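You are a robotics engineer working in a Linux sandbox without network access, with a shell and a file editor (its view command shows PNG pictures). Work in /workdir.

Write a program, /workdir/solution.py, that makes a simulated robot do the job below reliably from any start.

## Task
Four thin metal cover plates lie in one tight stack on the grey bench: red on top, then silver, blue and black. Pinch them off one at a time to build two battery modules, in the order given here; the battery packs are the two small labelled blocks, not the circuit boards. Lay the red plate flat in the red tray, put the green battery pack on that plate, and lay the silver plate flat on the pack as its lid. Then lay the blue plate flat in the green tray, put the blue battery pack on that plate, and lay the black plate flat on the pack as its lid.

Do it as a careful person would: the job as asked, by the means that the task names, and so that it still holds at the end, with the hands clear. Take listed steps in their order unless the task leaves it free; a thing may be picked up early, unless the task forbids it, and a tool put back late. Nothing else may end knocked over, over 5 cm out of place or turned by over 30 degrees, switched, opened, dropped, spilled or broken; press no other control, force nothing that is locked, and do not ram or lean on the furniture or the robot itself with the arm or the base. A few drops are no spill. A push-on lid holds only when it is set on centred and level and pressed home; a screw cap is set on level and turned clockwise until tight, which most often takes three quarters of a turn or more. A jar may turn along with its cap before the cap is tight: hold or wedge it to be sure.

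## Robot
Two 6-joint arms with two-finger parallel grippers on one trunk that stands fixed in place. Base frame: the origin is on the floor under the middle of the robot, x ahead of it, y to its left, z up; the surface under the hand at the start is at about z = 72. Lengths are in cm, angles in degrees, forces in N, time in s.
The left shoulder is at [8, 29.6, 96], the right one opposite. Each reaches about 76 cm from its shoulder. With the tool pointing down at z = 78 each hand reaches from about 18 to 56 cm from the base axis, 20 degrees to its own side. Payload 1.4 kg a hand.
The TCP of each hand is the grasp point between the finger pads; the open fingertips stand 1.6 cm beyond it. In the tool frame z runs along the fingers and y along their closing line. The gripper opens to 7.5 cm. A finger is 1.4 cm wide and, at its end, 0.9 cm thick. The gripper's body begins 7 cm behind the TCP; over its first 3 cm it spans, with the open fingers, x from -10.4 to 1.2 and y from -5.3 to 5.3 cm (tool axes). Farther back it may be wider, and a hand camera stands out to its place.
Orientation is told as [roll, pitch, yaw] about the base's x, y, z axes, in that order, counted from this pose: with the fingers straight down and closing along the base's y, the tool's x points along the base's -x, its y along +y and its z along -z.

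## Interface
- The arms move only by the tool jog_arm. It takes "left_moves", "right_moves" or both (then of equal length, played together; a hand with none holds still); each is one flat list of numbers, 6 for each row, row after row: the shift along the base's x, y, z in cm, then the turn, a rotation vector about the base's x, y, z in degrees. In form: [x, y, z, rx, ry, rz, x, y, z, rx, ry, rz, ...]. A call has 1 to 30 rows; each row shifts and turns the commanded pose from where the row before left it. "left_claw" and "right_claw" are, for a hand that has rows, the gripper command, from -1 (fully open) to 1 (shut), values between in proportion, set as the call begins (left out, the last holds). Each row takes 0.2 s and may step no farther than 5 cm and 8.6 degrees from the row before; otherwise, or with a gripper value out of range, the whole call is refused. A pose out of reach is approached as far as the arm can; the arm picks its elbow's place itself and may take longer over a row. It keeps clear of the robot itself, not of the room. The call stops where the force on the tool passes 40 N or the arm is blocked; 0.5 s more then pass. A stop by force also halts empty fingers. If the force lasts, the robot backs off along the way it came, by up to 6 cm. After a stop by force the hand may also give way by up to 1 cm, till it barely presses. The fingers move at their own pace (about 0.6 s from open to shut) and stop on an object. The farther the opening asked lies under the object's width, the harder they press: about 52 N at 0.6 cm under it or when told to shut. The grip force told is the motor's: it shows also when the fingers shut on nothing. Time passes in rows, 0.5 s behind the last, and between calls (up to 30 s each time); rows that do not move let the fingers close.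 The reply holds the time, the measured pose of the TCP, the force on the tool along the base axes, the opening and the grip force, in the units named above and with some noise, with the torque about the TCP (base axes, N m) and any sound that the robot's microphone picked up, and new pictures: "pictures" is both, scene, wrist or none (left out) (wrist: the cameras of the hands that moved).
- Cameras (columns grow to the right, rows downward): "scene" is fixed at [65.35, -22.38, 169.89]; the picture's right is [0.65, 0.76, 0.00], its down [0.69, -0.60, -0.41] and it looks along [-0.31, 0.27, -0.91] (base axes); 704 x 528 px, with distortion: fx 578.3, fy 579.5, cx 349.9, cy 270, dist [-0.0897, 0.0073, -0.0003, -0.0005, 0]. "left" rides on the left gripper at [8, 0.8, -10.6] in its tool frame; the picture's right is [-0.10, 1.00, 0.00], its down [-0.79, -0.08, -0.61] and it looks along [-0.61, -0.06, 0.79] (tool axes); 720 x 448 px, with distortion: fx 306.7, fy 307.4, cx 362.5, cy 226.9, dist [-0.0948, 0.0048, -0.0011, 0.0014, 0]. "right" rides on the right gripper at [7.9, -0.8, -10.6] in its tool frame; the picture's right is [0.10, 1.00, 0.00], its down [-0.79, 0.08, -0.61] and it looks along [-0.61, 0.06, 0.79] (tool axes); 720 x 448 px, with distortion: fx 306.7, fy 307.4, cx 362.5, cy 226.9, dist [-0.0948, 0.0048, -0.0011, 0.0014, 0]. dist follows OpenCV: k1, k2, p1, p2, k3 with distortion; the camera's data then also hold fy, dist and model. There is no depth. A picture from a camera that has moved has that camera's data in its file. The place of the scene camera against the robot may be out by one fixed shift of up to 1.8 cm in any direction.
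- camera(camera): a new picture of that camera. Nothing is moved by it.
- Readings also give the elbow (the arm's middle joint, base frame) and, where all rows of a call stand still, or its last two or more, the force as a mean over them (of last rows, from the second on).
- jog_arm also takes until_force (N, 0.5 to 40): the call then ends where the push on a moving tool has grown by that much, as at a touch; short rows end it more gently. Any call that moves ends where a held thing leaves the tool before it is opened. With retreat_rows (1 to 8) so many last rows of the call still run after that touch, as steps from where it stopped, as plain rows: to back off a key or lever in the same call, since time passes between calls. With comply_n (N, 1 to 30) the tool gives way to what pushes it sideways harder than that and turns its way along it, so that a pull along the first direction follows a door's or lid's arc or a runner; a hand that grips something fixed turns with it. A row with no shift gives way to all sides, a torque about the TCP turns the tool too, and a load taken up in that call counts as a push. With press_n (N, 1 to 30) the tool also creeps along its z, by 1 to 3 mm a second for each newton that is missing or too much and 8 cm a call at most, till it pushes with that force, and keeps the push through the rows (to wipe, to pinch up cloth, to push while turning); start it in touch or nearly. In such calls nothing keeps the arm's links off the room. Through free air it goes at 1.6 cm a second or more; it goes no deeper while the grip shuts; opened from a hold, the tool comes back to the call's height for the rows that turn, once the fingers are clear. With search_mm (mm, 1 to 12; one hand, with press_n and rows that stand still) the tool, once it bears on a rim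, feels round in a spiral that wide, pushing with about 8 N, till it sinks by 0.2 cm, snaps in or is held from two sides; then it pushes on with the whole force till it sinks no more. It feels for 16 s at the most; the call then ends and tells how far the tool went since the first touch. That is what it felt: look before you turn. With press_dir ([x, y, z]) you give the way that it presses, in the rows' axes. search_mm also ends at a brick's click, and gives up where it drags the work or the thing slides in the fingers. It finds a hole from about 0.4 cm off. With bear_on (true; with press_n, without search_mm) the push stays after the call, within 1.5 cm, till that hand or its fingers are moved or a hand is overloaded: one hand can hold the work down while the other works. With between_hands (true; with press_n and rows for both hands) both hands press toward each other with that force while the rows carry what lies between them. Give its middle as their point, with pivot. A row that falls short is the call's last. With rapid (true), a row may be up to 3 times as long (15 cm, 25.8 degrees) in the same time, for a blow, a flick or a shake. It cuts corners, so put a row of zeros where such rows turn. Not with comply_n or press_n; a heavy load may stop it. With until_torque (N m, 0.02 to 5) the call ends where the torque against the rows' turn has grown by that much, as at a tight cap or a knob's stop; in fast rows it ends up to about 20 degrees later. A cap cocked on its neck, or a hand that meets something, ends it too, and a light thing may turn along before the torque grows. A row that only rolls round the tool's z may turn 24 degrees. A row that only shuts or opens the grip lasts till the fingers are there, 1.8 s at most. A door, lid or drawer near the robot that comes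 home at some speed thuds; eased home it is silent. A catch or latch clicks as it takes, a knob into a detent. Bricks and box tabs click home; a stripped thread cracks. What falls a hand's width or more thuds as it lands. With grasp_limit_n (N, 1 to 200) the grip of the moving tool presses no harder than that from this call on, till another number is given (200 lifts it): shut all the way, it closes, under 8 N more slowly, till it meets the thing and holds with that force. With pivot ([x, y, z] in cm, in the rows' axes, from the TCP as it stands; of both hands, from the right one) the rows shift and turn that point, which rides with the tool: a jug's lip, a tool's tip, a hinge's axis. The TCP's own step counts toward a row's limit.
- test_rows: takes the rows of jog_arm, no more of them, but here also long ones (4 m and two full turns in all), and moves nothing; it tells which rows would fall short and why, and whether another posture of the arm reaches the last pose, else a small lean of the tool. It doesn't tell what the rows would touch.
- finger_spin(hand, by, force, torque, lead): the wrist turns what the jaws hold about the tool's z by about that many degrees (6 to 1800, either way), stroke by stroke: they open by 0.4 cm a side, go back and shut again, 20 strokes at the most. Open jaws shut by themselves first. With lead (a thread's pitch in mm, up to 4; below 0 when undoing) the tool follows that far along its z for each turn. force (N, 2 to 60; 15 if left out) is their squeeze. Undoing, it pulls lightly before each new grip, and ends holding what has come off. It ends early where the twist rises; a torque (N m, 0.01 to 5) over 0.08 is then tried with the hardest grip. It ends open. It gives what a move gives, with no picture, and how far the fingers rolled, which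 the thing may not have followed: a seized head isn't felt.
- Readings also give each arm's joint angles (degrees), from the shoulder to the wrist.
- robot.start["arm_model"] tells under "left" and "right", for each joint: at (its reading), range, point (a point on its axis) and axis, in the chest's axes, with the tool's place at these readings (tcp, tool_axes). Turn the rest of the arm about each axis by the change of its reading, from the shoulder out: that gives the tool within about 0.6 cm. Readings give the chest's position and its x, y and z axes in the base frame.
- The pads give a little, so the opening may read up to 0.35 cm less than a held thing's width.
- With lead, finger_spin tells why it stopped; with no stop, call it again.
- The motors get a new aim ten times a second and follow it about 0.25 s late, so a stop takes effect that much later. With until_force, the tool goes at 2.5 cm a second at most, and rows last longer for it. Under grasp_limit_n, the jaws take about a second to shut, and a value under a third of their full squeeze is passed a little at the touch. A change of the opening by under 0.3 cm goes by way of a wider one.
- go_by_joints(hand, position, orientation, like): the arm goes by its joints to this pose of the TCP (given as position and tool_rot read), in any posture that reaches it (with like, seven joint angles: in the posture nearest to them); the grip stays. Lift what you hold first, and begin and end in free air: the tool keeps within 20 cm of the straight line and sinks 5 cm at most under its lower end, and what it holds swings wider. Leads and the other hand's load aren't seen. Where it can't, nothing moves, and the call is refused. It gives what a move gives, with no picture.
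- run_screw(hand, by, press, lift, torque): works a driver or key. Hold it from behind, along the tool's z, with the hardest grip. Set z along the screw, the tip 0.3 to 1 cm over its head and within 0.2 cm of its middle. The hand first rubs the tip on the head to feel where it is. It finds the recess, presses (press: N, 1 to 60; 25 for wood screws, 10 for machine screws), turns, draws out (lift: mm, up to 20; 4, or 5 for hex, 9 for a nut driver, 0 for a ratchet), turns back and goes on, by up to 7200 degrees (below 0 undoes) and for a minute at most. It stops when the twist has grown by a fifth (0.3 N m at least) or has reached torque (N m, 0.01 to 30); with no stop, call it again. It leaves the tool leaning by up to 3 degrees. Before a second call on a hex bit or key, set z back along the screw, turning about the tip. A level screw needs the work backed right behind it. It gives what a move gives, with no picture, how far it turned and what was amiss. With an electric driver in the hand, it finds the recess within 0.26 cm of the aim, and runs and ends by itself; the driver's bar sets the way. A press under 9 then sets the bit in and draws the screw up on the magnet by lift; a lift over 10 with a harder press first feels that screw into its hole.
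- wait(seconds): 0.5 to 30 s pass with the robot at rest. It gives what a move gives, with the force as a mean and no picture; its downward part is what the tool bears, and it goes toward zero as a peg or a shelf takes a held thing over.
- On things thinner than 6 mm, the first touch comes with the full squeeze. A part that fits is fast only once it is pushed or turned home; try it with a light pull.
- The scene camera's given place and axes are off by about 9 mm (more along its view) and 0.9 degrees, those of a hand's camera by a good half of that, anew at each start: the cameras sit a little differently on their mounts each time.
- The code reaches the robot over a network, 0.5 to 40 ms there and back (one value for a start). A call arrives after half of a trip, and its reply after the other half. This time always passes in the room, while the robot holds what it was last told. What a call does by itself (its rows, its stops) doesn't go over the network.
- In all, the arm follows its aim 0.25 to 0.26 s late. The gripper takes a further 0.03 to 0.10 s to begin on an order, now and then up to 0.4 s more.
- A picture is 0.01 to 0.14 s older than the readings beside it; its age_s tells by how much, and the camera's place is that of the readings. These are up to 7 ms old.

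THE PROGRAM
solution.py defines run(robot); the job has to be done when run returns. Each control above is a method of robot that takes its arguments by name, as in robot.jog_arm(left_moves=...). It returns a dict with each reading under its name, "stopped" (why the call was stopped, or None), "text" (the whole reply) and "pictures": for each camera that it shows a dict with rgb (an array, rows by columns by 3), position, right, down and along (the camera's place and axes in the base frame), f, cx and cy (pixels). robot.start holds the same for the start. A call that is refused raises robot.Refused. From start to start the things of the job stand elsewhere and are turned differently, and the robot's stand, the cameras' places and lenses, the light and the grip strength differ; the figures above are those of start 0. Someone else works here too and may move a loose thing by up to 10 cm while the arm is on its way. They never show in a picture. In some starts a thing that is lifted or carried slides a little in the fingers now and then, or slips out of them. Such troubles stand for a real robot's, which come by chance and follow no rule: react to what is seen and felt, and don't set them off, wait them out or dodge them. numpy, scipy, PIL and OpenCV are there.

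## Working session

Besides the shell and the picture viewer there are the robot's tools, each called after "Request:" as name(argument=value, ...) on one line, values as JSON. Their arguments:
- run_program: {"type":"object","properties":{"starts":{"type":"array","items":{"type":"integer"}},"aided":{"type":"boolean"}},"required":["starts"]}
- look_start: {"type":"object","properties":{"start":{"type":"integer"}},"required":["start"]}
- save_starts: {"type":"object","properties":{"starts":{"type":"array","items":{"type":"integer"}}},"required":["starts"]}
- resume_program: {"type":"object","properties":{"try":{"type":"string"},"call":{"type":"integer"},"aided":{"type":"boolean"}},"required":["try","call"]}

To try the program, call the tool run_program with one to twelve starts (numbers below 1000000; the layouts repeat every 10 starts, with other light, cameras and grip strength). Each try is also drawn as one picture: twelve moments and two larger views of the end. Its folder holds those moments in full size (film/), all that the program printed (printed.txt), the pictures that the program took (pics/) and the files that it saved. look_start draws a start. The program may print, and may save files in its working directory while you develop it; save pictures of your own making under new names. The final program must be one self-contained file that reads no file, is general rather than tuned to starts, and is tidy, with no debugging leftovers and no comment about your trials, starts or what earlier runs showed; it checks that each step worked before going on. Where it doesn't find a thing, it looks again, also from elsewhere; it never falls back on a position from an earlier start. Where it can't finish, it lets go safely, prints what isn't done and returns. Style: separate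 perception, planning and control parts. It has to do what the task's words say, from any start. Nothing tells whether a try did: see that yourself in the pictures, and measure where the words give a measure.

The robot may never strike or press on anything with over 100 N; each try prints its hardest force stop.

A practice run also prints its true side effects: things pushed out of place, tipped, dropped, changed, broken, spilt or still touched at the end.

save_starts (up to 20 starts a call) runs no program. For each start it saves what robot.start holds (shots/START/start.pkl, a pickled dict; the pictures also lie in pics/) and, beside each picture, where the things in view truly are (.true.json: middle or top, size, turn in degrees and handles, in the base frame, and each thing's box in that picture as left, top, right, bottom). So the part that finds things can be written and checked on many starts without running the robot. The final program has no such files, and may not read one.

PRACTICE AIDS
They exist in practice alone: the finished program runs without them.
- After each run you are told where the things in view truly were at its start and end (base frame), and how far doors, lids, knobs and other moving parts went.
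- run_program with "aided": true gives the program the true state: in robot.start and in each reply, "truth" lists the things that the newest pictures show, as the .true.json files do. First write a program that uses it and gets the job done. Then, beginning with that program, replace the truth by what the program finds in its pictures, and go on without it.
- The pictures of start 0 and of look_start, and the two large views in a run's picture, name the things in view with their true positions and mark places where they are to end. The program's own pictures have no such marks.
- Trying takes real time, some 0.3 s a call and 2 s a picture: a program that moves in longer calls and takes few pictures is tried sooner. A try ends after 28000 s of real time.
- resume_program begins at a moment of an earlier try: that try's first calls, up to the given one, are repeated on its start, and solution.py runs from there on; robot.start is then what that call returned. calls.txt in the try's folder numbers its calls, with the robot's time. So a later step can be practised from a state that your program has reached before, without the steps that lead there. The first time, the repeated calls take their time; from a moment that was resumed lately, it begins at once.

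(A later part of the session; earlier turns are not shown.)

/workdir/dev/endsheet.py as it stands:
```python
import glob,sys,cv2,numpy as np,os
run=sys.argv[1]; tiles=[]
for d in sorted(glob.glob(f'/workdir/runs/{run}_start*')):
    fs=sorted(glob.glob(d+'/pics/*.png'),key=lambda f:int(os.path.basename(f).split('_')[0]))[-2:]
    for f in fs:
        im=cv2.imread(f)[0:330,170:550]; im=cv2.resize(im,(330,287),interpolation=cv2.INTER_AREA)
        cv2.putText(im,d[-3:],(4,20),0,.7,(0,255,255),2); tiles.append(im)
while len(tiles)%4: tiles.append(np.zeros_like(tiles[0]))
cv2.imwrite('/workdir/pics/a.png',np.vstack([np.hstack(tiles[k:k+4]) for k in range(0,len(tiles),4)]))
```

View /workdir/pics/a.png

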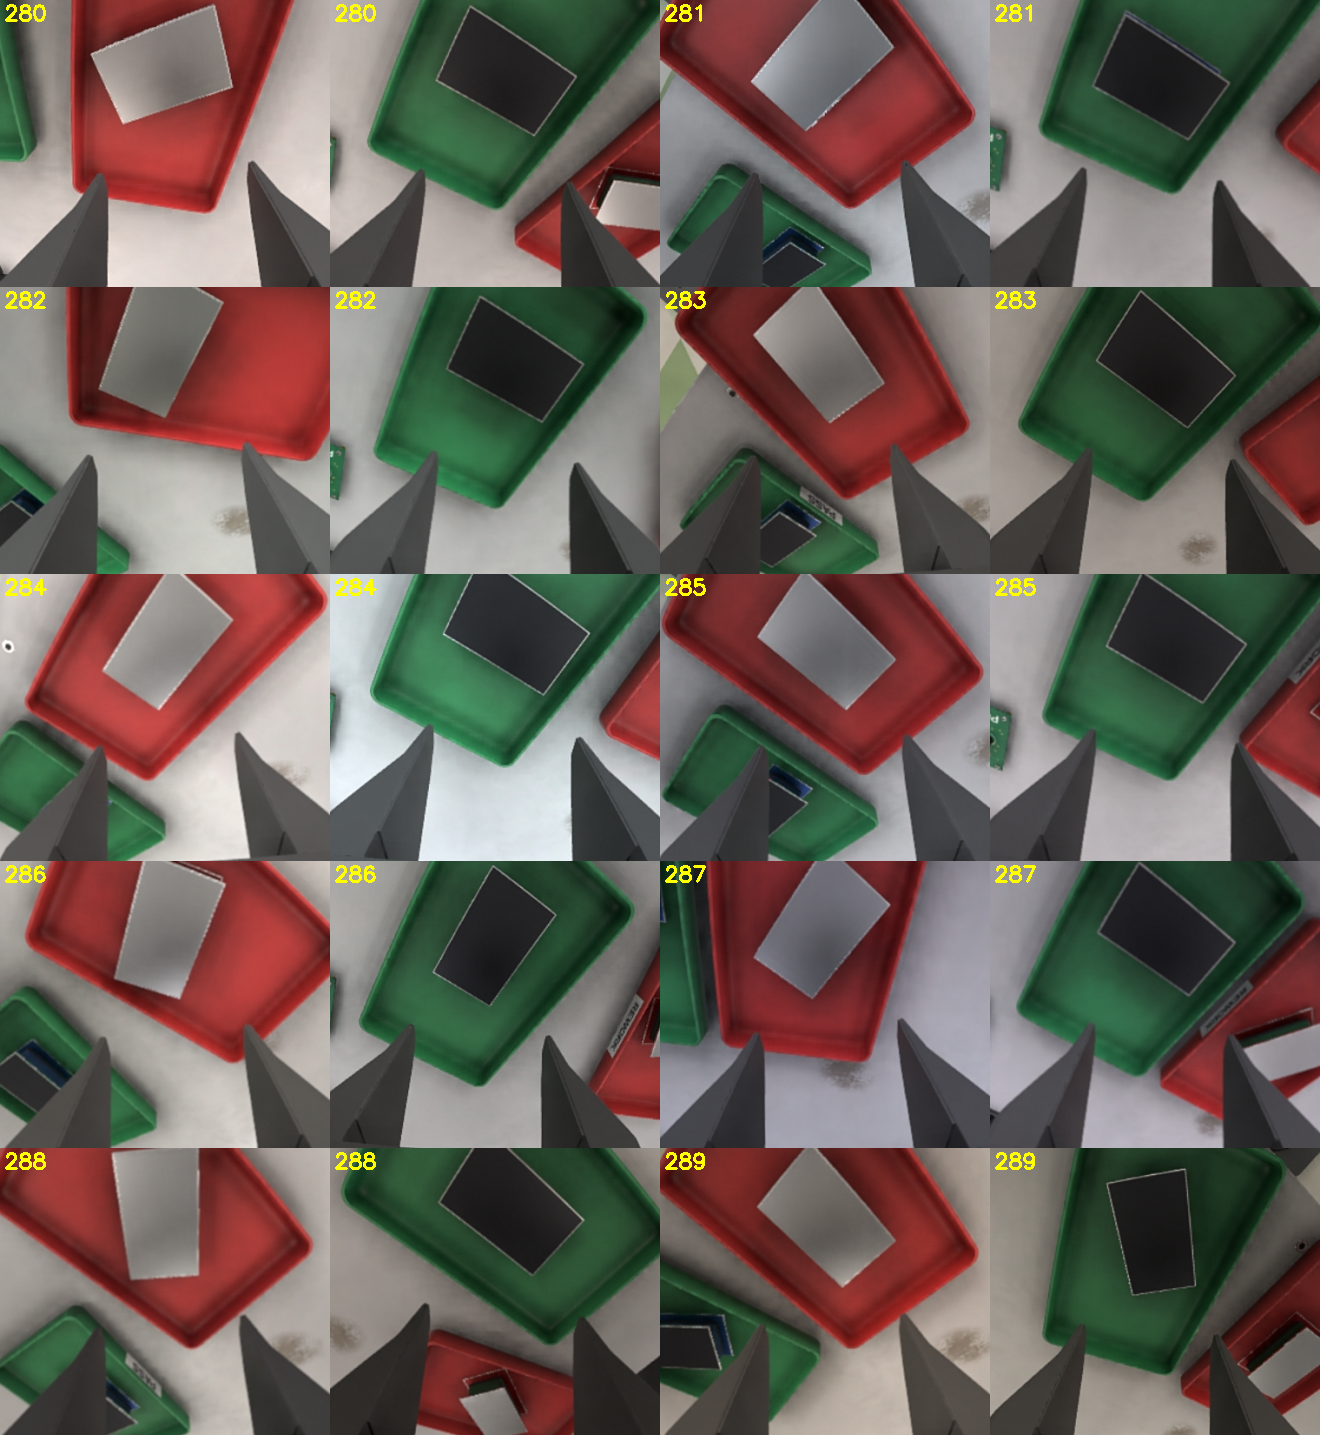

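Request:
run_program(starts=[290,291,292,293,294,295,296,297,298,299,302,306])

```text
start 290: the program ran to its end; ended at 465 s after 248 calls; force stops 0; side effects: none; picture: runs/049_start290/film.png
truly, at the start (base frame, cm): aluminium plate middle [44.0, -27.0, 72.7], turned -90.0 degrees; red rework tray middle [46.4, 4.5, 73.2], turned 173.0 degrees; battery pack middle [43.0, 22.5, 73.1], turned -158.0 degrees; aluminium plate middle [44.0, -27.0, 72.5], turned -90.0 degrees; aluminium plate middle [44.0, -27.0, 72.3], turned -90.0 degrees; green pass tray middle [42.0, -13.0, 73.2], turned 0.0 degrees; battery pack middle [56.1, 25.4, 73.1], turned -132.0 degrees; aluminium plate middle [44.0, -27.0, 72.1], turned -90.0 degrees; test button middle [59.2, -44.0, 77.2], slid to -0.0 (shut 0.0, open 0.4); flash button middle [59.2, -49.0, 77.2], slid to -0.0 (shut 0.0, open 0.4); circuit board middle [58.0, -27.0, 72.9], turned -86.0 degrees
truly, at the end (base frame, cm): aluminium plate middle [44.4, 4.5, 72.5], turned -67.0 degrees; red rework tray middle [46.4, 4.5, 73.2], turned 173.0 degrees; aluminium plate middle [44.5, 4.3, 74.9], turned -67.0 degrees; aluminium plate middle [41.6, -12.8, 72.5], turned -90.0 degrees; green pass tray middle [42.2, -13.1, 73.2], turned 0.0 degrees; battery pack middle [41.3, -13.1, 73.7], turned -180.0 degrees; aluminium plate middle [41.1, -12.9, 74.9], turned -90.0 degrees; flash button middle [59.2, -49.0, 77.2], slid to -0.0 (shut 0.0, open 0.4); test button middle [59.2, -44.0, 77.2], slid to -0.0 (shut 0.0, open 0.4); engrave button middle [65.0, 45.0, 78.7], slid to -0.0 (shut 0.0, open 0.4); main switch middle [65.0, 55.0, 79.1], turned to 0.0 degrees (shut 0.0, open 90.0); inspect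 button middle [65.0, 37.0, 78.7], slid to -0.0 (shut 0.0, open 0.4); circuit board middle [58.0, -27.0, 72.9], turned -86.0 degrees; tester lid clamp middle [67.1, -61.8, 81.7], turned to 90.0 degrees (shut 0.0, open 90.0); hex key middle [65.5, -31.0, 72.2], turned -85.0 degrees; tester lid middle [72.8, -52.0, 80.0], turned to -0.0 degrees (shut 0.0, open 100.0)
truly, parts that move: test button slides from 0 (shut) to 4 (open) mm: -0 at the start, -0 to -0 on the way, -0 at the end; flash button slides from 0 (shut) to 4 (open) mm: -0 at the start, -0 to -0 on the way, -0 at the end; engrave button slides from 0 (shut) to 4 (open) mm: -0 at the start, -0 to -0 on the way, -0 at the end; main switch turns from 0 (shut) to 90 (open) degrees: 0 at the start, 0 to 0 on the way, 0 at the end; inspect button slides from 0 (shut) to 4 (open) mm: -0 at the start, -0 to -0 on the way, -0 at the end; tester lid clamp turns from 0 (shut) to 90 (open) degrees: 90 at the start, 90 to 90 on the way, 90 at the end; tester lid turns from 0 (shut) to 100 (open) degrees: -0 at the start, -0 to -0 on the way, -0 at the end; reset button slides from 0 (shut) to 4 (open) mm: -0 at the start, -0 to -0 on the way, -0 at the end

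start 291: the program ran to its end; ended at 456 s after 251 calls; force stops 0; side effects: none; picture: runs/049_start291/film.png
truly, at the start (base frame, cm): aluminium plate middle [44.0, -27.0, 72.7], turned -90.0 degrees; red rework tray middle [33.6, 4.8, 73.2], turned -2.0 degrees; battery pack middle [47.9, 22.4, 73.1], turned 20.0 degrees; aluminium plate middle [44.0, -27.0, 72.5], turned -90.0 degrees; aluminium plate middle [44.0, -27.0, 72.3], turned -90.0 degrees; green pass tray middle [42.0, -13.0, 73.2], turned 0.0 degrees; battery pack middle [53.3, 5.0, 73.1], turned 2.0 degrees; aluminium plate middle [44.0, -27.0, 72.1], turned -90.0 degrees; circuit board middle [58.0, -27.0, 72.9], turned -86.0 degrees
truly, at the end (base frame, cm): aluminium plate middle [33.5, 5.2, 72.5], turned -92.0 degrees; red rework tray middle [33.9, 4.8, 73.2], turned -2.0 degrees; battery pack middle [33.2, 4.9, 73.7], turned -3.0 degrees; aluminium plate middle [33.0, 5.0, 74.9], turned -92.0 degrees; aluminium plate middle [41.8, -13.0, 72.5], turned -90.0 degrees; green pass tray middle [42.2, -13.0, 73.2], turned 0.0 degrees; battery pack middle [41.5, -13.1, 73.7], turned 0.0 degrees; aluminium plate middle [41.3, -13.0, 74.9], turned -89.0 degrees; flash button middle [59.2, -49.0, 77.2], slid to -0.0 (shut 0.0, open 0.4); test button middle [59.2, -44.0, 77.2], slid to -0.0 (shut 0.0, open 0.4); inspect button middle [65.0, 37.0, 78.7], slid to -0.0 (shut 0.0, open 0.4); circuit board middle [58.0, -27.0, 72.9], turned -86.0 degrees; tester lid clamp middle [67.1, -61.8, 81.7], turned to 90.0 degrees (shut 0.0, open 90.0); hex key middle [65.5, -31.0, 72.2], turned -85.0 degrees; tester lid middle [72.8, -52.0, 80.0], turned to -0.0 degrees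 (shut 0.0, open 100.0); sprung pin bed middle [73.0, -52.0, 76.8], slid to -0.0 (shut 0.0, open 0.1)
truly, parts that move: engrave button slides from 0 (shut) to 4 (open) mm: -0 at the start, -0 to -0 on the way, -0 at the end; main switch turns from 0 (shut) to 90 (open) degrees: 0 at the start, 0 to 0 on the way, 0 at the end; inspect button slides from 0 (shut) to 4 (open) mm: -0 at the start, -0 to -0 on the way, -0 at the end; flash button slides from 0 (shut) to 4 (open) mm: -0 at the start, -0 to -0 on the way, -0 at the end; test button slides from 0 (shut) to 4 (open) mm: -0 at the start, -0 to -0 on the way, -0 at the end; tester lid clamp turns from 0 (shut) to 90 (open) degrees: 90 at the start, 90 to 90 on the way, 90 at the end; tester lid turns from 0 (shut) to 100 (open) degrees: -0 at the start, -0 to -0 on the way, -0 at the end; kitchen scale tare button slides from 0 (shut) to 2 (open) mm: -0 at the start, -0 to -0 on the way, -0 at the end

start 292: the program ran to its end; ended at 487 s after 260 calls; force stops 0; side effects: none; picture: runs/049_start292/film.png
truly, at the start (base frame, cm): aluminium plate middle [49.0, -27.0, 72.7], turned -90.0 degrees; red rework tray middle [42.8, 13.1, 73.2], turned 45.0 degrees; battery pack middle [42.9, 29.4, 73.1], turned 86.0 degrees; aluminium plate middle [49.0, -27.0, 72.5], turned -90.0 degrees; aluminium plate middle [49.0, -27.0, 72.3], turned -90.0 degrees; green pass tray middle [47.0, -13.0, 73.2], turned 0.0 degrees; battery pack middle [65.0, 20.9, 73.1], turned -110.0 degrees; aluminium plate middle [49.0, -27.0, 72.1], turned -90.0 degrees; test button middle [64.2, -44.0, 77.2], slid to -0.0 (shut 0.0, open 0.4); flash button middle [64.2, -49.0, 77.2], slid to -0.0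 (shut 0.0, open 0.4); inspect button middle [70.0, 37.0, 78.7], slid to -0.0 (shut 0.0, open 0.4)
truly, at the end (base frame, cm): aluminium plate middle [40.0, 9.7, 72.5], turned -60.0 degrees; red rework tray middle [42.8, 13.1, 73.2], turned 45.0 degrees; aluminium plate middle [40.0, 9.7, 74.9], turned -60.0 degrees; aluminium plate middle [45.3, -12.6, 72.5], turned -90.0 degrees; green pass tray middle [47.6, -13.1, 73.2], turned 0.0 degrees; battery pack middle [45.0, -12.7, 73.7], turned -180.0 degrees; aluminium plate middle [44.9, -12.6, 74.9], turned -90.0 degrees; flash button middle [64.2, -49.0, 77.2], slid to -0.0 (shut 0.0, open 0.4); test button middle [64.2, -44.0, 77.2], slid to -0.0 (shut 0.0, open 0.4); engrave button middle [70.0, 45.0, 78.7], slid to -0.0 (shut 0.0, open 0.4); main switch middle [70.0, 55.0, 79.1], turned to 0.0 degrees (shut 0.0, open 90.0); inspect button middle [70.0, 37.0, 78.7], slid to -0.0 (shut 0.0, open 0.4); circuit board middle [63.0, -27.0, 72.9], turned -86.0 degrees
truly, parts that move: test button slides from 0 (shut) to 4 (open) mm: -0 at the start, -0 to -0 on the way, -0 at the end; flash button slides from 0 (shut) to 4 (open) mm: -0 at the start, -0 to -0 on the way, -0 at the end; inspect button slides from 0 (shut) to 4 (open) mm: -0 at the start, -0 to -0 on the way, -0 at the end; engrave button slides from 0 (shut) to 4 (open) mm: -0 at the start, -0 to -0 on the way, -0 at the end; main switch turns from 0 (shut) to 90 (open) degrees: 0 at the start, 0 to 0 on the way, 0 at the end; reset button slides from 0 (shut) to 4 (open) mm: -0 at the start, -0 to -0 on the way, -0 at the end; kitchen scale tare button slides from 0 (shut) to 2 (open) mm: -0 at the start, -0 to -0 on the way, -0 at the end; tester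 lid turns from 0 (shut) to 100 (open) degrees: -0 at the start, -0 to -0 on the way, -0 at the end

start 293: the program ran to its end; ended at 575 s after 307 calls; force stops 0; side effects: none; picture: runs/049_start293/film.png
truly, at the start (base frame, cm): aluminium plate middle [44.0, -22.0, 72.7], turned -90.0 degrees; red rework tray middle [32.7, 10.6, 73.2], turned 174.0 degrees; battery pack middle [29.0, 31.6, 73.1], turned 121.0 degrees; aluminium plate middle [44.0, -22.0, 72.5], turned -90.0 degrees; aluminium plate middle [44.0, -22.0, 72.3], turned -90.0 degrees; green pass tray middle [41.4, -6.1, 73.2], turned -178.0 degrees; battery pack middle [57.9, 16.7, 73.1], turned -116.0 degrees; aluminium plate middle [44.0, -22.0, 72.1], turned -90.0 degrees; inspect button middle [65.0, 42.0, 78.7], slid to -0.0 (shut 0.0, open 0.4); reset button middle [73.0, 39.5, 78.7], slid to -0.0 (shut 0.0, open 0.4); engrave button middle [65.0, 50.0, 78.7], slid to -0.0 (shut 0.0, open 0.4); circuit board middle [58.0, -22.0, 72.9], turned -86.0 degrees
truly, at the end (base frame, cm): aluminium plate middle [32.5, 10.6, 72.5], turned -36.0 degrees; red rework tray middle [32.7, 10.6, 73.2], turned 174.0 degrees; aluminium plate middle [32.4, 10.9, 74.9], turned -35.0 degrees; aluminium plate middle [47.3, -4.7, 72.5], turned -88.0 degrees; green pass tray middle [47.6, -4.9, 73.2], turned -178.0 degrees; battery pack middle [47.1, -4.8, 73.7], turned -178.0 degrees; aluminium plate middle [47.1, -4.4, 74.9], turned -87.0 degrees; flash button middle [59.2, -44.0, 77.2], slid to -0.0 (shut 0.0, open 0.4); test button middle [59.2, -39.0, 77.2], slid to -0.0 (shut 0.0, open 0.4); engrave button middle [65.0, 50.0, 78.7], slid to -0.0 (shut 0.0, open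 0.4); inspect button middle [65.0, 42.0, 78.7], slid to -0.0 (shut 0.0, open 0.4); main switch middle [65.0, 60.0, 79.1], turned to 0.0 degrees (shut 0.0, open 90.0); tester lid clamp middle [67.1, -56.8, 81.7], turned to 90.0 degrees (shut 0.0, open 90.0); circuit board middle [58.0, -22.0, 72.9], turned -86.0 degrees
truly, parts that move: inspect button slides from 0 (shut) to 4 (open) mm: -0 at the start, -0 to -0 on the way, -0 at the end; reset button slides from 0 (shut) to 4 (open) mm: -0 at the start, -0 to -0 on the way, -0 at the end; engrave button slides from 0 (shut) to 4 (open) mm: -0 at the start, -0 to -0 on the way, -0 at the end; main switch turns from 0 (shut) to 90 (open) degrees: 0 at the start, 0 to 0 on the way, 0 at the end; flash button slides from 0 (shut) to 4 (open) mm: -0 at the start, -0 to -0 on the way, -0 at the end; test button slides from 0 (shut) to 4 (open) mm: -0 at the start, -0 to -0 on the way, -0 at the end; tester lid clamp turns from 0 (shut) to 90 (open) degrees: 90 at the start, 90 to 90 on the way, 90 at the end; tester lid turns from 0 (shut) to 100 (open) degrees: -0 at the start, -0 to -0 on the way, -0 at the end
the right hand does not settle
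the fingers did not close well on the silver plate
the right arm stopped: stopped in row 14 (right hand): the held thing left the tool; the commanded pose is now the measured one

start 294: the program ran to its end; ended at 896 s after 429 calls; force stops 0; side effects: none; picture: runs/049_start294/film.png
truly, at the start (base frame, cm): aluminium plate middle [44.0, -27.0, 72.7], turned -90.0 degrees; red rework tray middle [36.7, 6.7, 73.2], turned 98.0 degrees; battery pack middle [45.4, 34.8, 73.1], turned -132.0 degrees; aluminium plate middle [44.0, -27.0, 72.5], turned -90.0 degrees; aluminium plate middle [44.0, -27.0, 72.3], turned -90.0 degrees; green pass tray middle [42.0, -13.0, 73.2], turned 0.0 degrees; battery pack middle [52.5, 16.1, 73.1], turned 24.0 degrees; aluminium plate middle [44.0, -27.0, 72.1], turned -90.0 degrees; inspect button middle [65.0, 37.0, 78.7], slid to -0.0 (shut 0.0, open 0.4); circuit board middle [58.0, -27.0, 72.9], turned -86.0 degrees; engrave button middle [65.0, 45.0, 78.7], slid to -0.0 (shut 0.0, open 0.4); reset button middle [73.0, 34.5, 78.7], slid to -0.0 (shut 0.0, open 0.4)
truly, at the end (base frame, cm): aluminium plate middle [36.2, 6.4, 72.5], turned -85.0 degrees; red rework tray middle [36.7, 6.7, 73.2], turned 98.0 degrees; aluminium plate middle [36.1, 6.8, 74.9], turned -85.0 degrees; aluminium plate middle [42.1, -13.7, 72.5], turned -89.0 degrees; green pass tray middle [42.4, -13.7, 73.2], turned 1.0 degrees; battery pack middle [42.2, -13.7, 73.7], turned 1.0 degrees; aluminium plate middle [42.0, -13.7, 74.9], turned -89.0 degrees; flash button middle [59.2, -49.0, 77.2], slid to -0.0 (shut 0.0, open 0.4); test button middle [59.2, -44.0, 77.2], slid to -0.0 (shut 0.0, open 0.4);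 engrave button middle [65.0, 45.0, 78.7], slid to -0.0 (shut 0.0, open 0.4); circuit board middle [58.0, -27.0, 72.9], turned -86.0 degrees; inspect button middle [65.0, 37.0, 78.7], slid to -0.0 (shut 0.0, open 0.4); tester lid clamp middle [67.1, -61.8, 81.7], turned to 90.0 degrees (shut 0.0, open 90.0); hex key middle [65.5, -31.0, 72.2], turned -85.0 degrees; tester lid middle [72.8, -52.0, 80.0], turned to -0.0 degrees (shut 0.0, open 100.0); sprung pin bed middle [73.0, -52.0, 76.8], slid to -0.0 (shut 0.0, open 0.1)
truly, parts that move: inspect button slides from 0 (shut) to 4 (open) mm: -0 at the start, -0 to -0 on the way, -0 at the end; engrave button slides from 0 (shut) to 4 (open) mm: -0 at the start, -0 to -0 on the way, -0 at the end; reset button slides from 0 (shut) to 4 (open) mm: -0 at the start, -0 to -0 on the way, -0 at the end; main switch turns from 0 (shut) to 90 (open) degrees: 0 at the start, 0 to 0 on the way, 0 at the end; flash button slides from 0 (shut) to 4 (open) mm: -0 at the start, -0 to -0 on the way, -0 at the end; test button slides from 0 (shut) to 4 (open) mm: -0 at the start, -0 to -0 on the way, -0 at the end; tester lid clamp turns from 0 (shut) to 90 (open) degrees: 90 at the start, 90 to 90 on the way, 90 at the end; tester lid turns from 0 (shut) to 100 (open) degrees: -0 at the start, -0 to -0 on the way, -0 at the end
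the right arm stopped: stopped in row 6 (right hand): the held thing left the tool; the commanded pose is now the measured one
the right arm stopped: stopped in row 14 (right hand): the held thing left the tool; the commanded pose is now the measured one
the right arm stopped: stopped in row 9 (right hand): the held thing left the tool; the commanded pose is now the measured one
the right hand lost its load

start 295: the program ran to its end; ended at 459 s after 253 calls; force stops 0; side effects: none; picture: runs/049_start295/film.png
truly, at the start (base frame, cm): aluminium plate middle [44.0, -27.0, 72.7], turned -90.0 degrees; red rework tray middle [36.2, 2.9, 73.2], turned 1.0 degrees; battery pack middle [33.4, 20.8, 73.1], turned 143.0 degrees; aluminium plate middle [44.0, -27.0, 72.5], turned -90.0 degrees; aluminium plate middle [44.0, -27.0, 72.3], turned -90.0 degrees; green pass tray middle [42.0, -13.0, 73.2], turned 0.0 degrees; battery pack middle [50.4, 22.6, 73.1], turned -68.0 degrees; aluminium plate middle [44.0, -27.0, 72.1], turned -90.0 degrees; flash button middle [59.2, -49.0, 77.2], slid to -0.0 (shut 0.0, open 0.4); test button middle [59.2, -44.0, 77.2], slid to -0.0 (shut 0.0, open 0.4); tester lid clamp middle [67.1, -61.8, 81.7], turned to 90.0 degrees (shut 0.0, open 90.0); circuit board middle [58.0, -27.0, 72.9], turned -86.0 degrees; tester lid middle [72.8, -52.0, 80.0], turned to -0.0 degrees (shut 0.0, open 100.0); hex key middle [65.5, -31.0, 72.2], turned -85.0 degrees; sprung pin bed middle [73.0, -52.0, 76.8], slid to -0.0 (shut 0.0, open 0.1)
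truly, at the end (base frame, cm): aluminium plate middle [36.5, 2.9, 72.5], turned 0.0 degrees; red rework tray middle [36.2, 2.9, 73.2], turned 1.0 degrees; battery pack middle [36.5, 3.1, 73.7], turned 90.0 degrees; aluminium plate middle [36.6, 3.3, 74.9], turned -1.0 degrees; aluminium plate middle [42.0, -12.8, 72.5], turned -91.0 degrees; green pass tray middle [42.2, -13.0, 73.2], turned 0.0 degrees; battery pack middle [41.9, -12.9, 73.7], turned 180.0 degrees; aluminium plate middle [41.6, -12.8, 74.9], turned -90.0 degrees; flash button middle [59.2, -49.0, 77.2], slid to -0.0 (shut 0.0, open 0.4); test button middle [59.2, -44.0, 77.2], slid to -0.0 (shut 0.0, open 0.4); engrave button middle [65.0, 45.0, 78.7], slid to -0.0 (shut 0.0, open 0.4); main switch middle [65.0, 55.0, 79.1], turned to 0.0 degrees (shut 0.0, open 90.0); inspect button middle [65.0, 37.0, 78.7], slid to -0.0 (shut 0.0, open 0.4); circuit board middle [58.0, -27.0, 72.9], turned -86.0 degrees; tester lid clamp middle [67.1, -61.8, 81.7], turned to 90.0 degrees (shut 0.0, open 90.0); hex key middle [65.5, -31.0, 72.2], turned -85.0 degrees
truly, parts that move: flash button slides from 0 (shut) to 4 (open) mm: -0 at the start, -0 to -0 on the way, -0 at the end; test button slides from 0 (shut) to 4 (open) mm: -0 at the start, -0 to -0 on the way, -0 at the end; tester lid clamp turns from 0 (shut) to 90 (open) degrees: 90 at the start, 90 to 90 on the way, 90 at the end; tester lid turns from 0 (shut) to 100 (open) degrees: -0 at the start, -0 to -0 on the way, -0 at the end; sprung pin bed slides from 0 (shut) to 1 (open) mm: -0 at the start, -0 to -0 on the way, -0 at the end; engrave button slides from 0 (shut) to 4 (open) mm: -0 at the start, -0 to -0 on the way, -0 at the end;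 main switch turns from 0 (shut) to 90 (open) degrees: 0 at the start, 0 to 0 on the way, 0 at the end; inspect button slides from 0 (shut) to 4 (open) mm: -0 at the start, -0 to -0 on the way, -0 at the end

start 296: the program ran to its end; ended at 655 s after 307 calls; force stops 0; side effects: none; picture: runs/049_start296/film.png
truly, at the start (base frame, cm): aluminium plate middle [44.0, -27.0, 72.7], turned -90.0 degrees; red rework tray middle [43.3, 8.1, 73.2], turned 19.0 degrees; battery pack middle [33.9, 29.2, 73.1], turned 44.0 degrees; aluminium plate middle [44.0, -27.0, 72.5], turned -90.0 degrees; aluminium plate middle [44.0, -27.0, 72.3], turned -90.0 degrees; green pass tray middle [47.2, -12.3, 73.2], turned -4.0 degrees; battery pack middle [60.3, 13.8, 73.1], turned -31.0 degrees; aluminium plate middle [44.0, -27.0, 72.1], turned -90.0 degrees; test button middle [59.2, -44.0, 77.2], slid to -0.0 (shut 0.0, open 0.4); flash button middle [59.2, -49.0, 77.2], slid to -0.0 (shut 0.0, open 0.4); inspect button middle [65.0, 37.0, 78.7], slid to -0.0 (shut 0.0, open 0.4)
truly, at the end (base frame, cm): aluminium plate middle [41.6, 7.3, 72.5], turned -56.0 degrees; red rework tray middle [43.3, 8.1, 73.2], turned 19.0 degrees; aluminium plate middle [41.5, 7.0, 74.9], turned -56.0 degrees; aluminium plate middle [45.4, -12.0, 72.5], turned -5.0 degrees; green pass tray middle [47.2, -12.1, 73.2], turned -4.0 degrees; battery pack middle [45.3, -12.1, 73.7], turned -95.0 degrees; aluminium plate middle [45.1, -12.4, 74.9], turned -3.0 degrees; flash button middle [59.2, -49.0, 77.2], slid to -0.0 (shut 0.0, open 0.4); test button middle [59.2, -44.0, 77.2], slid to -0.0 (shut 0.0, open 0.4); engrave button middle [65.0, 45.0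, 78.7], slid to -0.0 (shut 0.0, open 0.4); main switch middle [65.0, 55.0, 79.1], turned to 0.0 degrees (shut 0.0, open 90.0); inspect button middle [65.0, 37.0, 78.7], slid to -0.0 (shut 0.0, open 0.4); circuit board middle [58.0, -27.0, 72.9], turned -86.0 degrees; tester lid clamp middle [67.1, -61.8, 81.7], turned to 90.0 degrees (shut 0.0, open 90.0); hex key middle [65.5, -31.0, 72.2], turned -85.0 degrees; tester lid middle [72.8, -52.0, 80.0], turned to -0.0 degrees (shut 0.0, open 100.0)
truly, parts that move: test button slides from 0 (shut) to 4 (open) mm: -0 at the start, -0 to -0 on the way, -0 at the end; flash button slides from 0 (shut) to 4 (open) mm: -0 at the start, -0 to -0 on the way, -0 at the end; inspect button slides from 0 (shut) to 4 (open) mm: -0 at the start, -0 to -0 on the way, -0 at the end; engrave button slides from 0 (shut) to 4 (open) mm: -0 at the start, -0 to -0 on the way, -0 at the end; main switch turns from 0 (shut) to 90 (open) degrees: 0 at the start, 0 to 0 on the way, 0 at the end; tester lid clamp turns from 0 (shut) to 90 (open) degrees: 90 at the start, 90 to 90 on the way, 90 at the end; kitchen scale tare button slides from 0 (shut) to 2 (open) mm: -0 at the start, -0 to -0 on the way, -0 at the end; reset button slides from 0 (shut) to 4 (open) mm: -0 at the start, -0 to -0 on the way, -0 at the end
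the blue pack has been moved

start 297: the program ran to its end; ended at 606 s after 320 calls; force stops 0; side effects: none; picture: runs/049_start297/film.png
truly, at the start (base frame, cm): aluminium plate middle [44.0, -22.0, 72.7], turned -90.0 degrees; red rework tray middle [42.0, 7.0, 73.2], turned 0.0 degrees; battery pack middle [34.2, 20.5, 73.1], turned 45.0 degrees; aluminium plate middle [44.0, -22.0, 72.5], turned -90.0 degrees; aluminium plate middle [44.0, -22.0, 72.3], turned -90.0 degrees; green pass tray middle [42.0, -8.0, 73.2], turned 0.0 degrees; battery pack middle [50.3, 25.2, 73.1], turned -169.0 degrees; aluminium plate middle [44.0, -22.0, 72.1], turned -90.0 degrees; flash button middle [59.2, -44.0, 77.2], slid to -0.0 (shut 0.0, open 0.4); test button middle [59.2, -39.0, 77.2], slid to -0.0 (shut 0.0, open 0.4); inspect button middle [65.0, 42.0, 78.7], slid to -0.0 (shut 0.0, open 0.4)
truly, at the end (base frame, cm): aluminium plate middle [41.8, 7.2, 72.5], turned -30.0 degrees; red rework tray middle [42.2, 7.3, 73.2], turned 0.0 degrees; aluminium plate middle [41.7, 7.2, 74.9], turned -30.0 degrees; aluminium plate middle [40.1, -7.7, 72.5], turned -90.0 degrees; green pass tray middle [42.3, -8.0, 73.2], turned 0.0 degrees; battery pack middle [40.0, -7.9, 73.7], turned 180.0 degrees; aluminium plate middle [39.8, -8.6, 74.9], turned -90.0 degrees; engrave button middle [65.0, 50.0, 78.7], slid to -0.0 (shut 0.0, open 0.4); inspect button middle [65.0, 42.0, 78.7], slid to -0.0 (shut 0.0, open 0.4); main switch middle [65.0, 60.0, 79.1], turned to 0.0 degrees (shut 0.0, open 90.0); tester lid clamp middle [67.1, -56.8, 81.7], turned to 90.0 degrees (shut 0.0, open 90.0); circuit board middle [58.0, -22.0, 72.9],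 turned -86.0 degrees
truly, parts that move: flash button slides from 0 (shut) to 4 (open) mm: -0 at the start, -0 to -0 on the way, -0 at the end; test button slides from 0 (shut) to 4 (open) mm: -0 at the start, -0 to -0 on the way, -0 at the end; inspect button slides from 0 (shut) to 4 (open) mm: -0 at the start, -0 to -0 on the way, -0 at the end; engrave button slides from 0 (shut) to 4 (open) mm: -0 at the start, -0 to -0 on the way, -0 at the end; main switch turns from 0 (shut) to 90 (open) degrees: 0 at the start, 0 to 0 on the way, 0 at the end; tester lid clamp turns from 0 (shut) to 90 (open) degrees: 90 at the start, 90 to 90 on the way, 90 at the end; tester lid turns from 0 (shut) to 100 (open) degrees: -0 at the start, -0 to -0 on the way, -0 at the end; kitchen scale tare button slides from 0 (shut) to 2 (open) mm: -0 at the start, -0 to -0 on the way, -0 at the end
the right hand does not settle

start 298: the program ran to its end; ended at 491 s after 254 calls; force stops 0; side effects: none; picture: runs/049_start298/film.png
truly, at the start (base frame, cm): aluminium plate middle [44.0, -22.0, 72.7], turned -90.0 degrees; red rework tray middle [36.1, 9.8, 73.2], turned -171.0 degrees; battery pack middle [31.6, 26.1, 73.1], turned 63.0 degrees; aluminium plate middle [44.0, -22.0, 72.5], turned -90.0 degrees; aluminium plate middle [44.0, -22.0, 72.3], turned -90.0 degrees; green pass tray middle [46.3, -7.8, 73.2], turned 174.0 degrees; battery pack middle [53.2, 30.1, 73.1], turned -35.0 degrees; aluminium plate middle [44.0, -22.0, 72.1], turned -90.0 degrees; flash button middle [59.2, -44.0, 77.2], slid to -0.0 (shut 0.0, open 0.4); test button middle [59.2, -39.0, 77.2], slid to -0.0 (shut 0.0, open 0.4); inspect button middle [65.0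, 42.0, 78.7], slid to -0.0 (shut 0.0, open 0.4); circuit board middle [58.0, -22.0, 72.9], turned -86.0 degrees; tester lid clamp middle [67.1, -56.8, 81.7], turned to 90.0 degrees (shut 0.0, open 90.0); engrave button middle [65.0, 50.0, 78.7], slid to -0.0 (shut 0.0, open 0.4)
truly, at the end (base frame, cm): aluminium plate middle [36.4, 9.7, 72.5], turned -36.0 degrees; red rework tray middle [36.1, 9.8, 73.2], turned -171.0 degrees; battery pack middle [36.4, 9.6, 73.7], turned 53.0 degrees; aluminium plate middle [36.0, 9.7, 74.9], turned -37.0 degrees; aluminium plate middle [46.2, -7.9, 72.5], turned -6.0 degrees; green pass tray middle [46.3, -7.8, 73.2], turned 174.0 degrees; battery pack middle [46.0, -7.8, 73.7], turned -96.0 degrees; aluminium plate middle [46.1, -7.6, 74.9], turned -6.0 degrees; flash button middle [59.2, -44.0, 77.2], slid to -0.0 (shut 0.0, open 0.4); engrave button middle [65.0, 50.0, 78.7], slid to -0.0 (shut 0.0, open 0.4); inspect button middle [65.0, 42.0, 78.7], slid to -0.0 (shut 0.0, open 0.4); main switch middle [65.0, 60.0, 79.1], turned to 0.0 degrees (shut 0.0, open 90.0); tester lid clamp middle [67.1, -56.8, 81.7], turned to 90.0 degrees (shut 0.0, open 90.0); circuit board middle [58.0, -22.0, 72.9], turned -86.0 degrees; tester lid middle [72.8, -47.0, 80.0], turned to -0.0 degrees (shut 0.0, open 100.0); hex key middle [65.5, -26.0, 72.2], turned -85.0 degrees
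truly, parts that move: flash button slides from 0 (shut) to 4 (open) mm: -0 at the start, -0 to -0 on the way, -0 at the end; test button slides from 0 (shut) to 4 (open) mm: -0 at the start, -0 to -0 on the way, -0 at the end; inspect button slides from 0 (shut) to 4 (open) mm: -0 at the start, -0 to -0 on the way, -0 at the end; tester lid clamp turns from 0 (shut) to 90 (open) degrees: 90 at the start, 90 to 90 on the way, 90 at the end; engrave button slides from 0 (shut) to 4 (open) mm: -0 at the start, -0 to -0 on the way, -0 at the end; main switch turns from 0 (shut) to 90 (open) degrees: 0 at the start, 0 to 0 on the way, 0 at the end; tester lid turns from 0 (shut) to 100 (open) degrees: -0 at the start, -0 to -0 on the way, -0 at the end; kitchen scale tare button slides from 0 (shut) to 2 (open) mm: -0 at the start, -0 to -0 on the way, -0 at the end

start 299: the program ran to its end; ended at 558 s after 296 calls; force stops 0; side effects: none; picture: runs/049_start299/film.png
truly, at the start (base frame, cm): aluminium plate middle [44.0, -27.0, 72.7], turned -90.0 degrees; red rework tray middle [35.9, 5.1, 73.2], turned -179.0 degrees; battery pack middle [39.3, 19.9, 73.1], turned 152.0 degrees; aluminium plate middle [44.0, -27.0, 72.5], turned -90.0 degrees; aluminium plate middle [44.0, -27.0, 72.3], turned -90.0 degrees; green pass tray middle [36.6, -12.0, 73.2], turned 15.0 degrees; battery pack middle [62.1, 17.0, 73.1], turned 180.0 degrees; aluminium plate middle [44.0, -27.0, 72.1], turned -90.0 degrees
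truly, at the end (base frame, cm): aluminium plate middle [36.4, 5.1, 72.5], turned 1.0 degrees; red rework tray middle [35.9, 5.1, 73.2], turned -179.0 degrees; aluminium plate middle [36.4, 5.3, 74.9], turned 1.0 degrees; aluminium plate middle [34.5, -12.5, 72.5], turned -135.0 degrees; green pass tray middle [36.6, -12.0, 73.2], turned 15.0 degrees; battery pack middle [34.7, -12.7, 73.7], turned 135.0 degrees; aluminium plate middle [34.7, -12.6, 74.9], turned -135.0 degrees; test button middle [59.2, -44.0, 77.2], slid to -0.0 (shut 0.0, open 0.4); engrave button middle [65.0, 45.0, 78.7], slid to -0.0 (shut 0.0, open 0.4); main switch middle [65.0, 55.0, 79.1], turned to 0.0 degrees (shut 0.0, open 90.0); inspect button middle [65.0, 37.0, 78.7], slid to -0.0 (shut 0.0, open 0.4); circuit board middle [58.0, -27.0, 72.9], turned -86.0 degrees; tester lid clamp middle [67.1, -61.8, 81.7], turned to 90.0 degrees (shut 0.0, open 90.0); hex key middle [65.5, -31.0, 72.2], turned -85.0 degrees; tester lid middle [72.8, -52.0, 80.0], turned to -0.0 degrees (shut 0.0, open 100.0)
truly, parts that move: engrave button slides from 0 (shut) to 4 (open) mm: -0 at the start, -0 to -0 on the way, -0 at the end; main switch turns from 0 (shut) to 90 (open) degrees: 0 at the start, 0 to 0 on the way, 0 at the end; inspect button slides from 0 (shut) to 4 (open) mm: -0 at the start, -0 to -0 on the way, -0 at the end; flash button slides from 0 (shut) to 4 (open) mm: -0 at the start, -0 to -0 on the way, -0 at the end; test button slides from 0 (shut) to 4 (open) mm: -0 at the start, -0 to -0 on the way, -0 at the end; tester lid clamp turns from 0 (shut) to 90 (open) degrees: 90 at the start, 90 to 90 on the way, 90 at the end; tester lid turns from 0 (shut) to 100 (open) degrees: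 -0 at the start, -0 to -0 on the way, -0 at the end; kitchen scale tare button slides from 0 (shut) to 2 (open) mm: -0 at the start, -0 to -0 on the way, -0 at the end
the right arm stopped: stopped in row 20 (right hand): the held thing left the tool; the commanded pose is now the measured one

start 302: the program ran to its end; ended at 504 s after 263 calls; force stops 0; side effects: none; picture: runs/049_start302/film.png
truly, at the start (base frame, cm): aluminium plate middle [49.0, -27.0, 72.7], turned -90.0 degrees; red rework tray middle [42.8, 13.1, 73.2], turned 45.0 degrees; battery pack middle [42.9, 29.4, 73.1], turned 86.0 degrees; aluminium plate middle [49.0, -27.0, 72.5], turned -90.0 degrees; aluminium plate middle [49.0, -27.0, 72.3], turned -90.0 degrees; green pass tray middle [47.0, -13.0, 73.2], turned 0.0 degrees; battery pack middle [65.0, 20.9, 73.1], turned -110.0 degrees; aluminium plate middle [49.0, -27.0, 72.1], turned -90.0 degrees; circuit board middle [63.0, -27.0, 72.9], turned -86.0 degrees; inspect button middle [70.0, 37.0, 78.7], slid to -0.0 (shut 0.0, open 0.4)
truly, at the end (base frame, cm): aluminium plate middle [39.8, 9.9, 72.5], turned -60.0 degrees; red rework tray middle [43.0, 13.2, 73.2], turned 45.0 degrees; aluminium plate middle [39.4, 9.5, 74.9], turned -60.0 degrees; aluminium plate middle [44.9, -12.7, 72.5], turned -90.0 degrees; green pass tray middle [47.0, -13.0, 73.2], turned 0.0 degrees; battery pack middle [44.8, -13.2, 73.7], turned 180.0 degrees; aluminium plate middle [44.8, -13.0, 74.9], turned -90.0 degrees; flash button middle [64.2, -49.0, 77.2], slid to -0.0 (shut 0.0, open 0.4); test button middle [64.2, -44.0, 77.2], slid to -0.0 (shut 0.0, open 0.4); engrave button middle [70.0,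 45.0, 78.7], slid to -0.0 (shut 0.0, open 0.4); main switch middle [70.0, 55.0, 79.1], turned to 0.0 degrees (shut 0.0, open 90.0); inspect button middle [70.0, 37.0, 78.7], slid to -0.0 (shut 0.0, open 0.4); circuit board middle [63.0, -27.0, 72.9], turned -86.0 degrees
truly, parts that move: inspect button slides from 0 (shut) to 4 (open) mm: -0 at the start, -0 to -0 on the way, -0 at the end; engrave button slides from 0 (shut) to 4 (open) mm: -0 at the start, -0 to -0 on the way, -0 at the end; main switch turns from 0 (shut) to 90 (open) degrees: 0 at the start, 0 to 0 on the way, 0 at the end; flash button slides from 0 (shut) to 4 (open) mm: -0 at the start, -0 to -0 on the way, -0 at the end; test button slides from 0 (shut) to 4 (open) mm: -0 at the start, -0 to -0 on the way, -0 at the end; reset button slides from 0 (shut) to 4 (open) mm: -0 at the start, -0 to -0 on the way, -0 at the end; kitchen scale tare button slides from 0 (shut) to 2 (open) mm: -0 at the start, -0 to -0 on the way, -0 at the end; tester lid turns from 0 (shut) to 100 (open) degrees: -0 at the start, -0 to -0 on the way, -0 at the end

start 306: the program ran to its end; ended at 477 s after 248 calls; force stops 0; side effects: none; picture: runs/049_start306/film.png
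truly, at the start (base frame, cm): aluminium plate middle [44.0, -27.0, 72.7], turned -90.0 degrees; red rework tray middle [43.3, 8.1, 73.2], turned 19.0 degrees; battery pack middle [33.9, 29.2, 73.1], turned 43.0 degrees; aluminium plate middle [44.0, -27.0, 72.5], turned -90.0 degrees; aluminium plate middle [44.0, -27.0, 72.3], turned -90.0 degrees; green pass tray middle [47.2, -12.3, 73.2], turned -4.0 degrees; battery pack middle [60.3, 13.8, 73.1], turned -31.0 degrees; aluminium plate middle [44.0, -27.0, 72.1], turned -90.0 degrees; inspect button middle [65.0, 37.0, 78.7], slid to -0.0 (shut 0.0, open 0.4); test button middle [59.2, -44.0, 77.2], slid to -0.0 (shut 0.0, open 0.4); flash button middle [59.2, -49.0, 77.2], slid to -0.0 (shut 0.0, open 0.4); engrave button middle [65.0, 45.0, 78.7], slid to -0.0 (shut 0.0, open 0.4); reset button middle [73.0, 34.5, 78.7], slid to -0.0 (shut 0.0, open 0.4); circuit board middle [58.0, -27.0, 72.9], turned -86.0 degrees
truly, at the end (base frame, cm): aluminium plate middle [41.7, 7.2, 72.5], turned -57.0 degrees; red rework tray middle [43.6, 8.4, 73.2], turned 19.0 degrees; aluminium plate middle [41.6, 6.9, 74.9], turned -58.0 degrees; aluminium plate middle [45.5, -12.1, 72.5], turned -5.0 degrees; green pass tray middle [47.2, -12.0, 73.2], turned -4.0 degrees; battery pack middle [45.4, -12.3, 73.7], turned -95.0 degrees; aluminium plate middle [45.6, -12.5, 74.9], turned -5.0 degrees; flash button middle [59.2, -49.0, 77.2], slid to -0.0 (shut 0.0, open 0.4); test button middle [59.2, -44.0, 77.2], slid to -0.0 (shut 0.0, open 0.4); engrave button middle [65.0, 45.0, 78.7], slid to -0.0 (shut 0.0, open 0.4); main switch middle [65.0, 55.0, 79.1], turned to 0.0 degrees (shut 0.0, open 90.0); inspect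 button middle [65.0, 37.0, 78.7], slid to -0.0 (shut 0.0, open 0.4); circuit board middle [58.0, -27.0, 72.9], turned -86.0 degrees; tester lid clamp middle [67.1, -61.8, 81.7], turned to 90.0 degrees (shut 0.0, open 90.0); hex key middle [65.5, -31.0, 72.2], turned -85.0 degrees
truly, parts that move: inspect button slides from 0 (shut) to 4 (open) mm: -0 at the start, -0 to -0 on the way, -0 at the end; test button slides from 0 (shut) to 4 (open) mm: -0 at the start, -0 to -0 on the way, -0 at the end; flash button slides from 0 (shut) to 4 (open) mm: -0 at the start, -0 to -0 on the way, -0 at the end; engrave button slides from 0 (shut) to 4 (open) mm: -0 at the start, -0 to -0 on the way, -0 at the end; reset button slides from 0 (shut) to 4 (open) mm: -0 at the start, -0 to -0 on the way, -0 at the end; main switch turns from 0 (shut) to 90 (open) degrees: 0 at the start, 0 to 0 on the way, 0 at the end; tester lid clamp turns from 0 (shut) to 90 (open) degrees: 90 at the start, 90 to 90 on the way, 90 at the end; kitchen scale tare button slides from 0 (shut) to 2 (open) mm: -0 at the start, -0 to -0 on the way, -0 at the end
```

```bash
cd /workdir && cmp solution.py bak/solution_048.py && cmp solution.py runs/049_start306/solution.py && echo same && python dev/endsheet.py 049 && cp pics/a.png pics/end049.png && for d in runs/048_start* runs/049_start*; do echo "$d slips $(grep -c 'left the tool\|lost its load' $d/printed.txt) notdone $(grep -c 'Not done\|cannot go on' $d/printed.txt)"; done; ls runs/049_start293/film; ls runs/049_start293/pics | grep png | tr '\n' ' '
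```

```text
same
runs/048_start280 slips 0 notdone 0
runs/048_start281 slips 1 notdone 0
runs/048_start282 slips 0 notdone 0
runs/048_start283 slips 1 notdone 0
runs/048_start284 slips 1 notdone 0
runs/048_start285 slips 1 notdone 0
runs/048_start286 slips 0 notdone 0
runs/048_start287 slips 3 notdone 0
runs/048_start288 slips 0 notdone 0
runs/048_start289 slips 1 notdone 0
runs/049_start290 slips 0 notdone 0
runs/049_start291 slips 0 notdone 0
runs/049_start292 slips 0 notdone 0
runs/049_start293 slips 1 notdone 0
runs/049_start294 slips 4 notdone 0
runs/049_start295 slips 0 notdone 0
runs/049_start296 slips 0 notdone 0
runs/049_start297 slips 0 notdone 0
runs/049_start298 slips 0 notdone 0
runs/049_start299 slips 1 notdone 0
runs/049_start302 slips 0 notdone 0
runs/049_start306 slips 0 notdone 0
00_0s.png
01_42s.png
02_73s.png
03_96s.png
04_128s.png
05_162s.png
06_205s.png
07_257s.png
08_322s.png
09_379s.png
10_474s.png
11_575s.png
000_left.png 000_right.png 000_scene.png 006_scene.png 010_left.png 012_left.png 015_left.png 017_left.png 020_left.png 025_right.png 027_right.png 030_right.png 033_right.png 035_right.png 039_right.png 041_right.png 055_right.png 075_right.png 077_right.png 092_right.png 098_right.png 100_right.png 112_right.png 118_left.png 121_left.png 124_left.png 131_left.png 138_left.png 148_left.png 153_right.png 156_right.png 159_right.png 173_right.png 183_right.png 186_right.png 188_right.png 202_right.png 208_right.png 210_right.png 220_right.png 223_right.png 225_right.png 239_right.png 250_right.png 252_right.png 254_right.png 263_right.png 265_right.png 271_left.png 274_left.png 276_left.png 283_left.png 292_left.png 299_right.png 302_right.png 304_right.png 318_right.png 325_right.png 336_right.png 340_left.png 345_right.png 
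```

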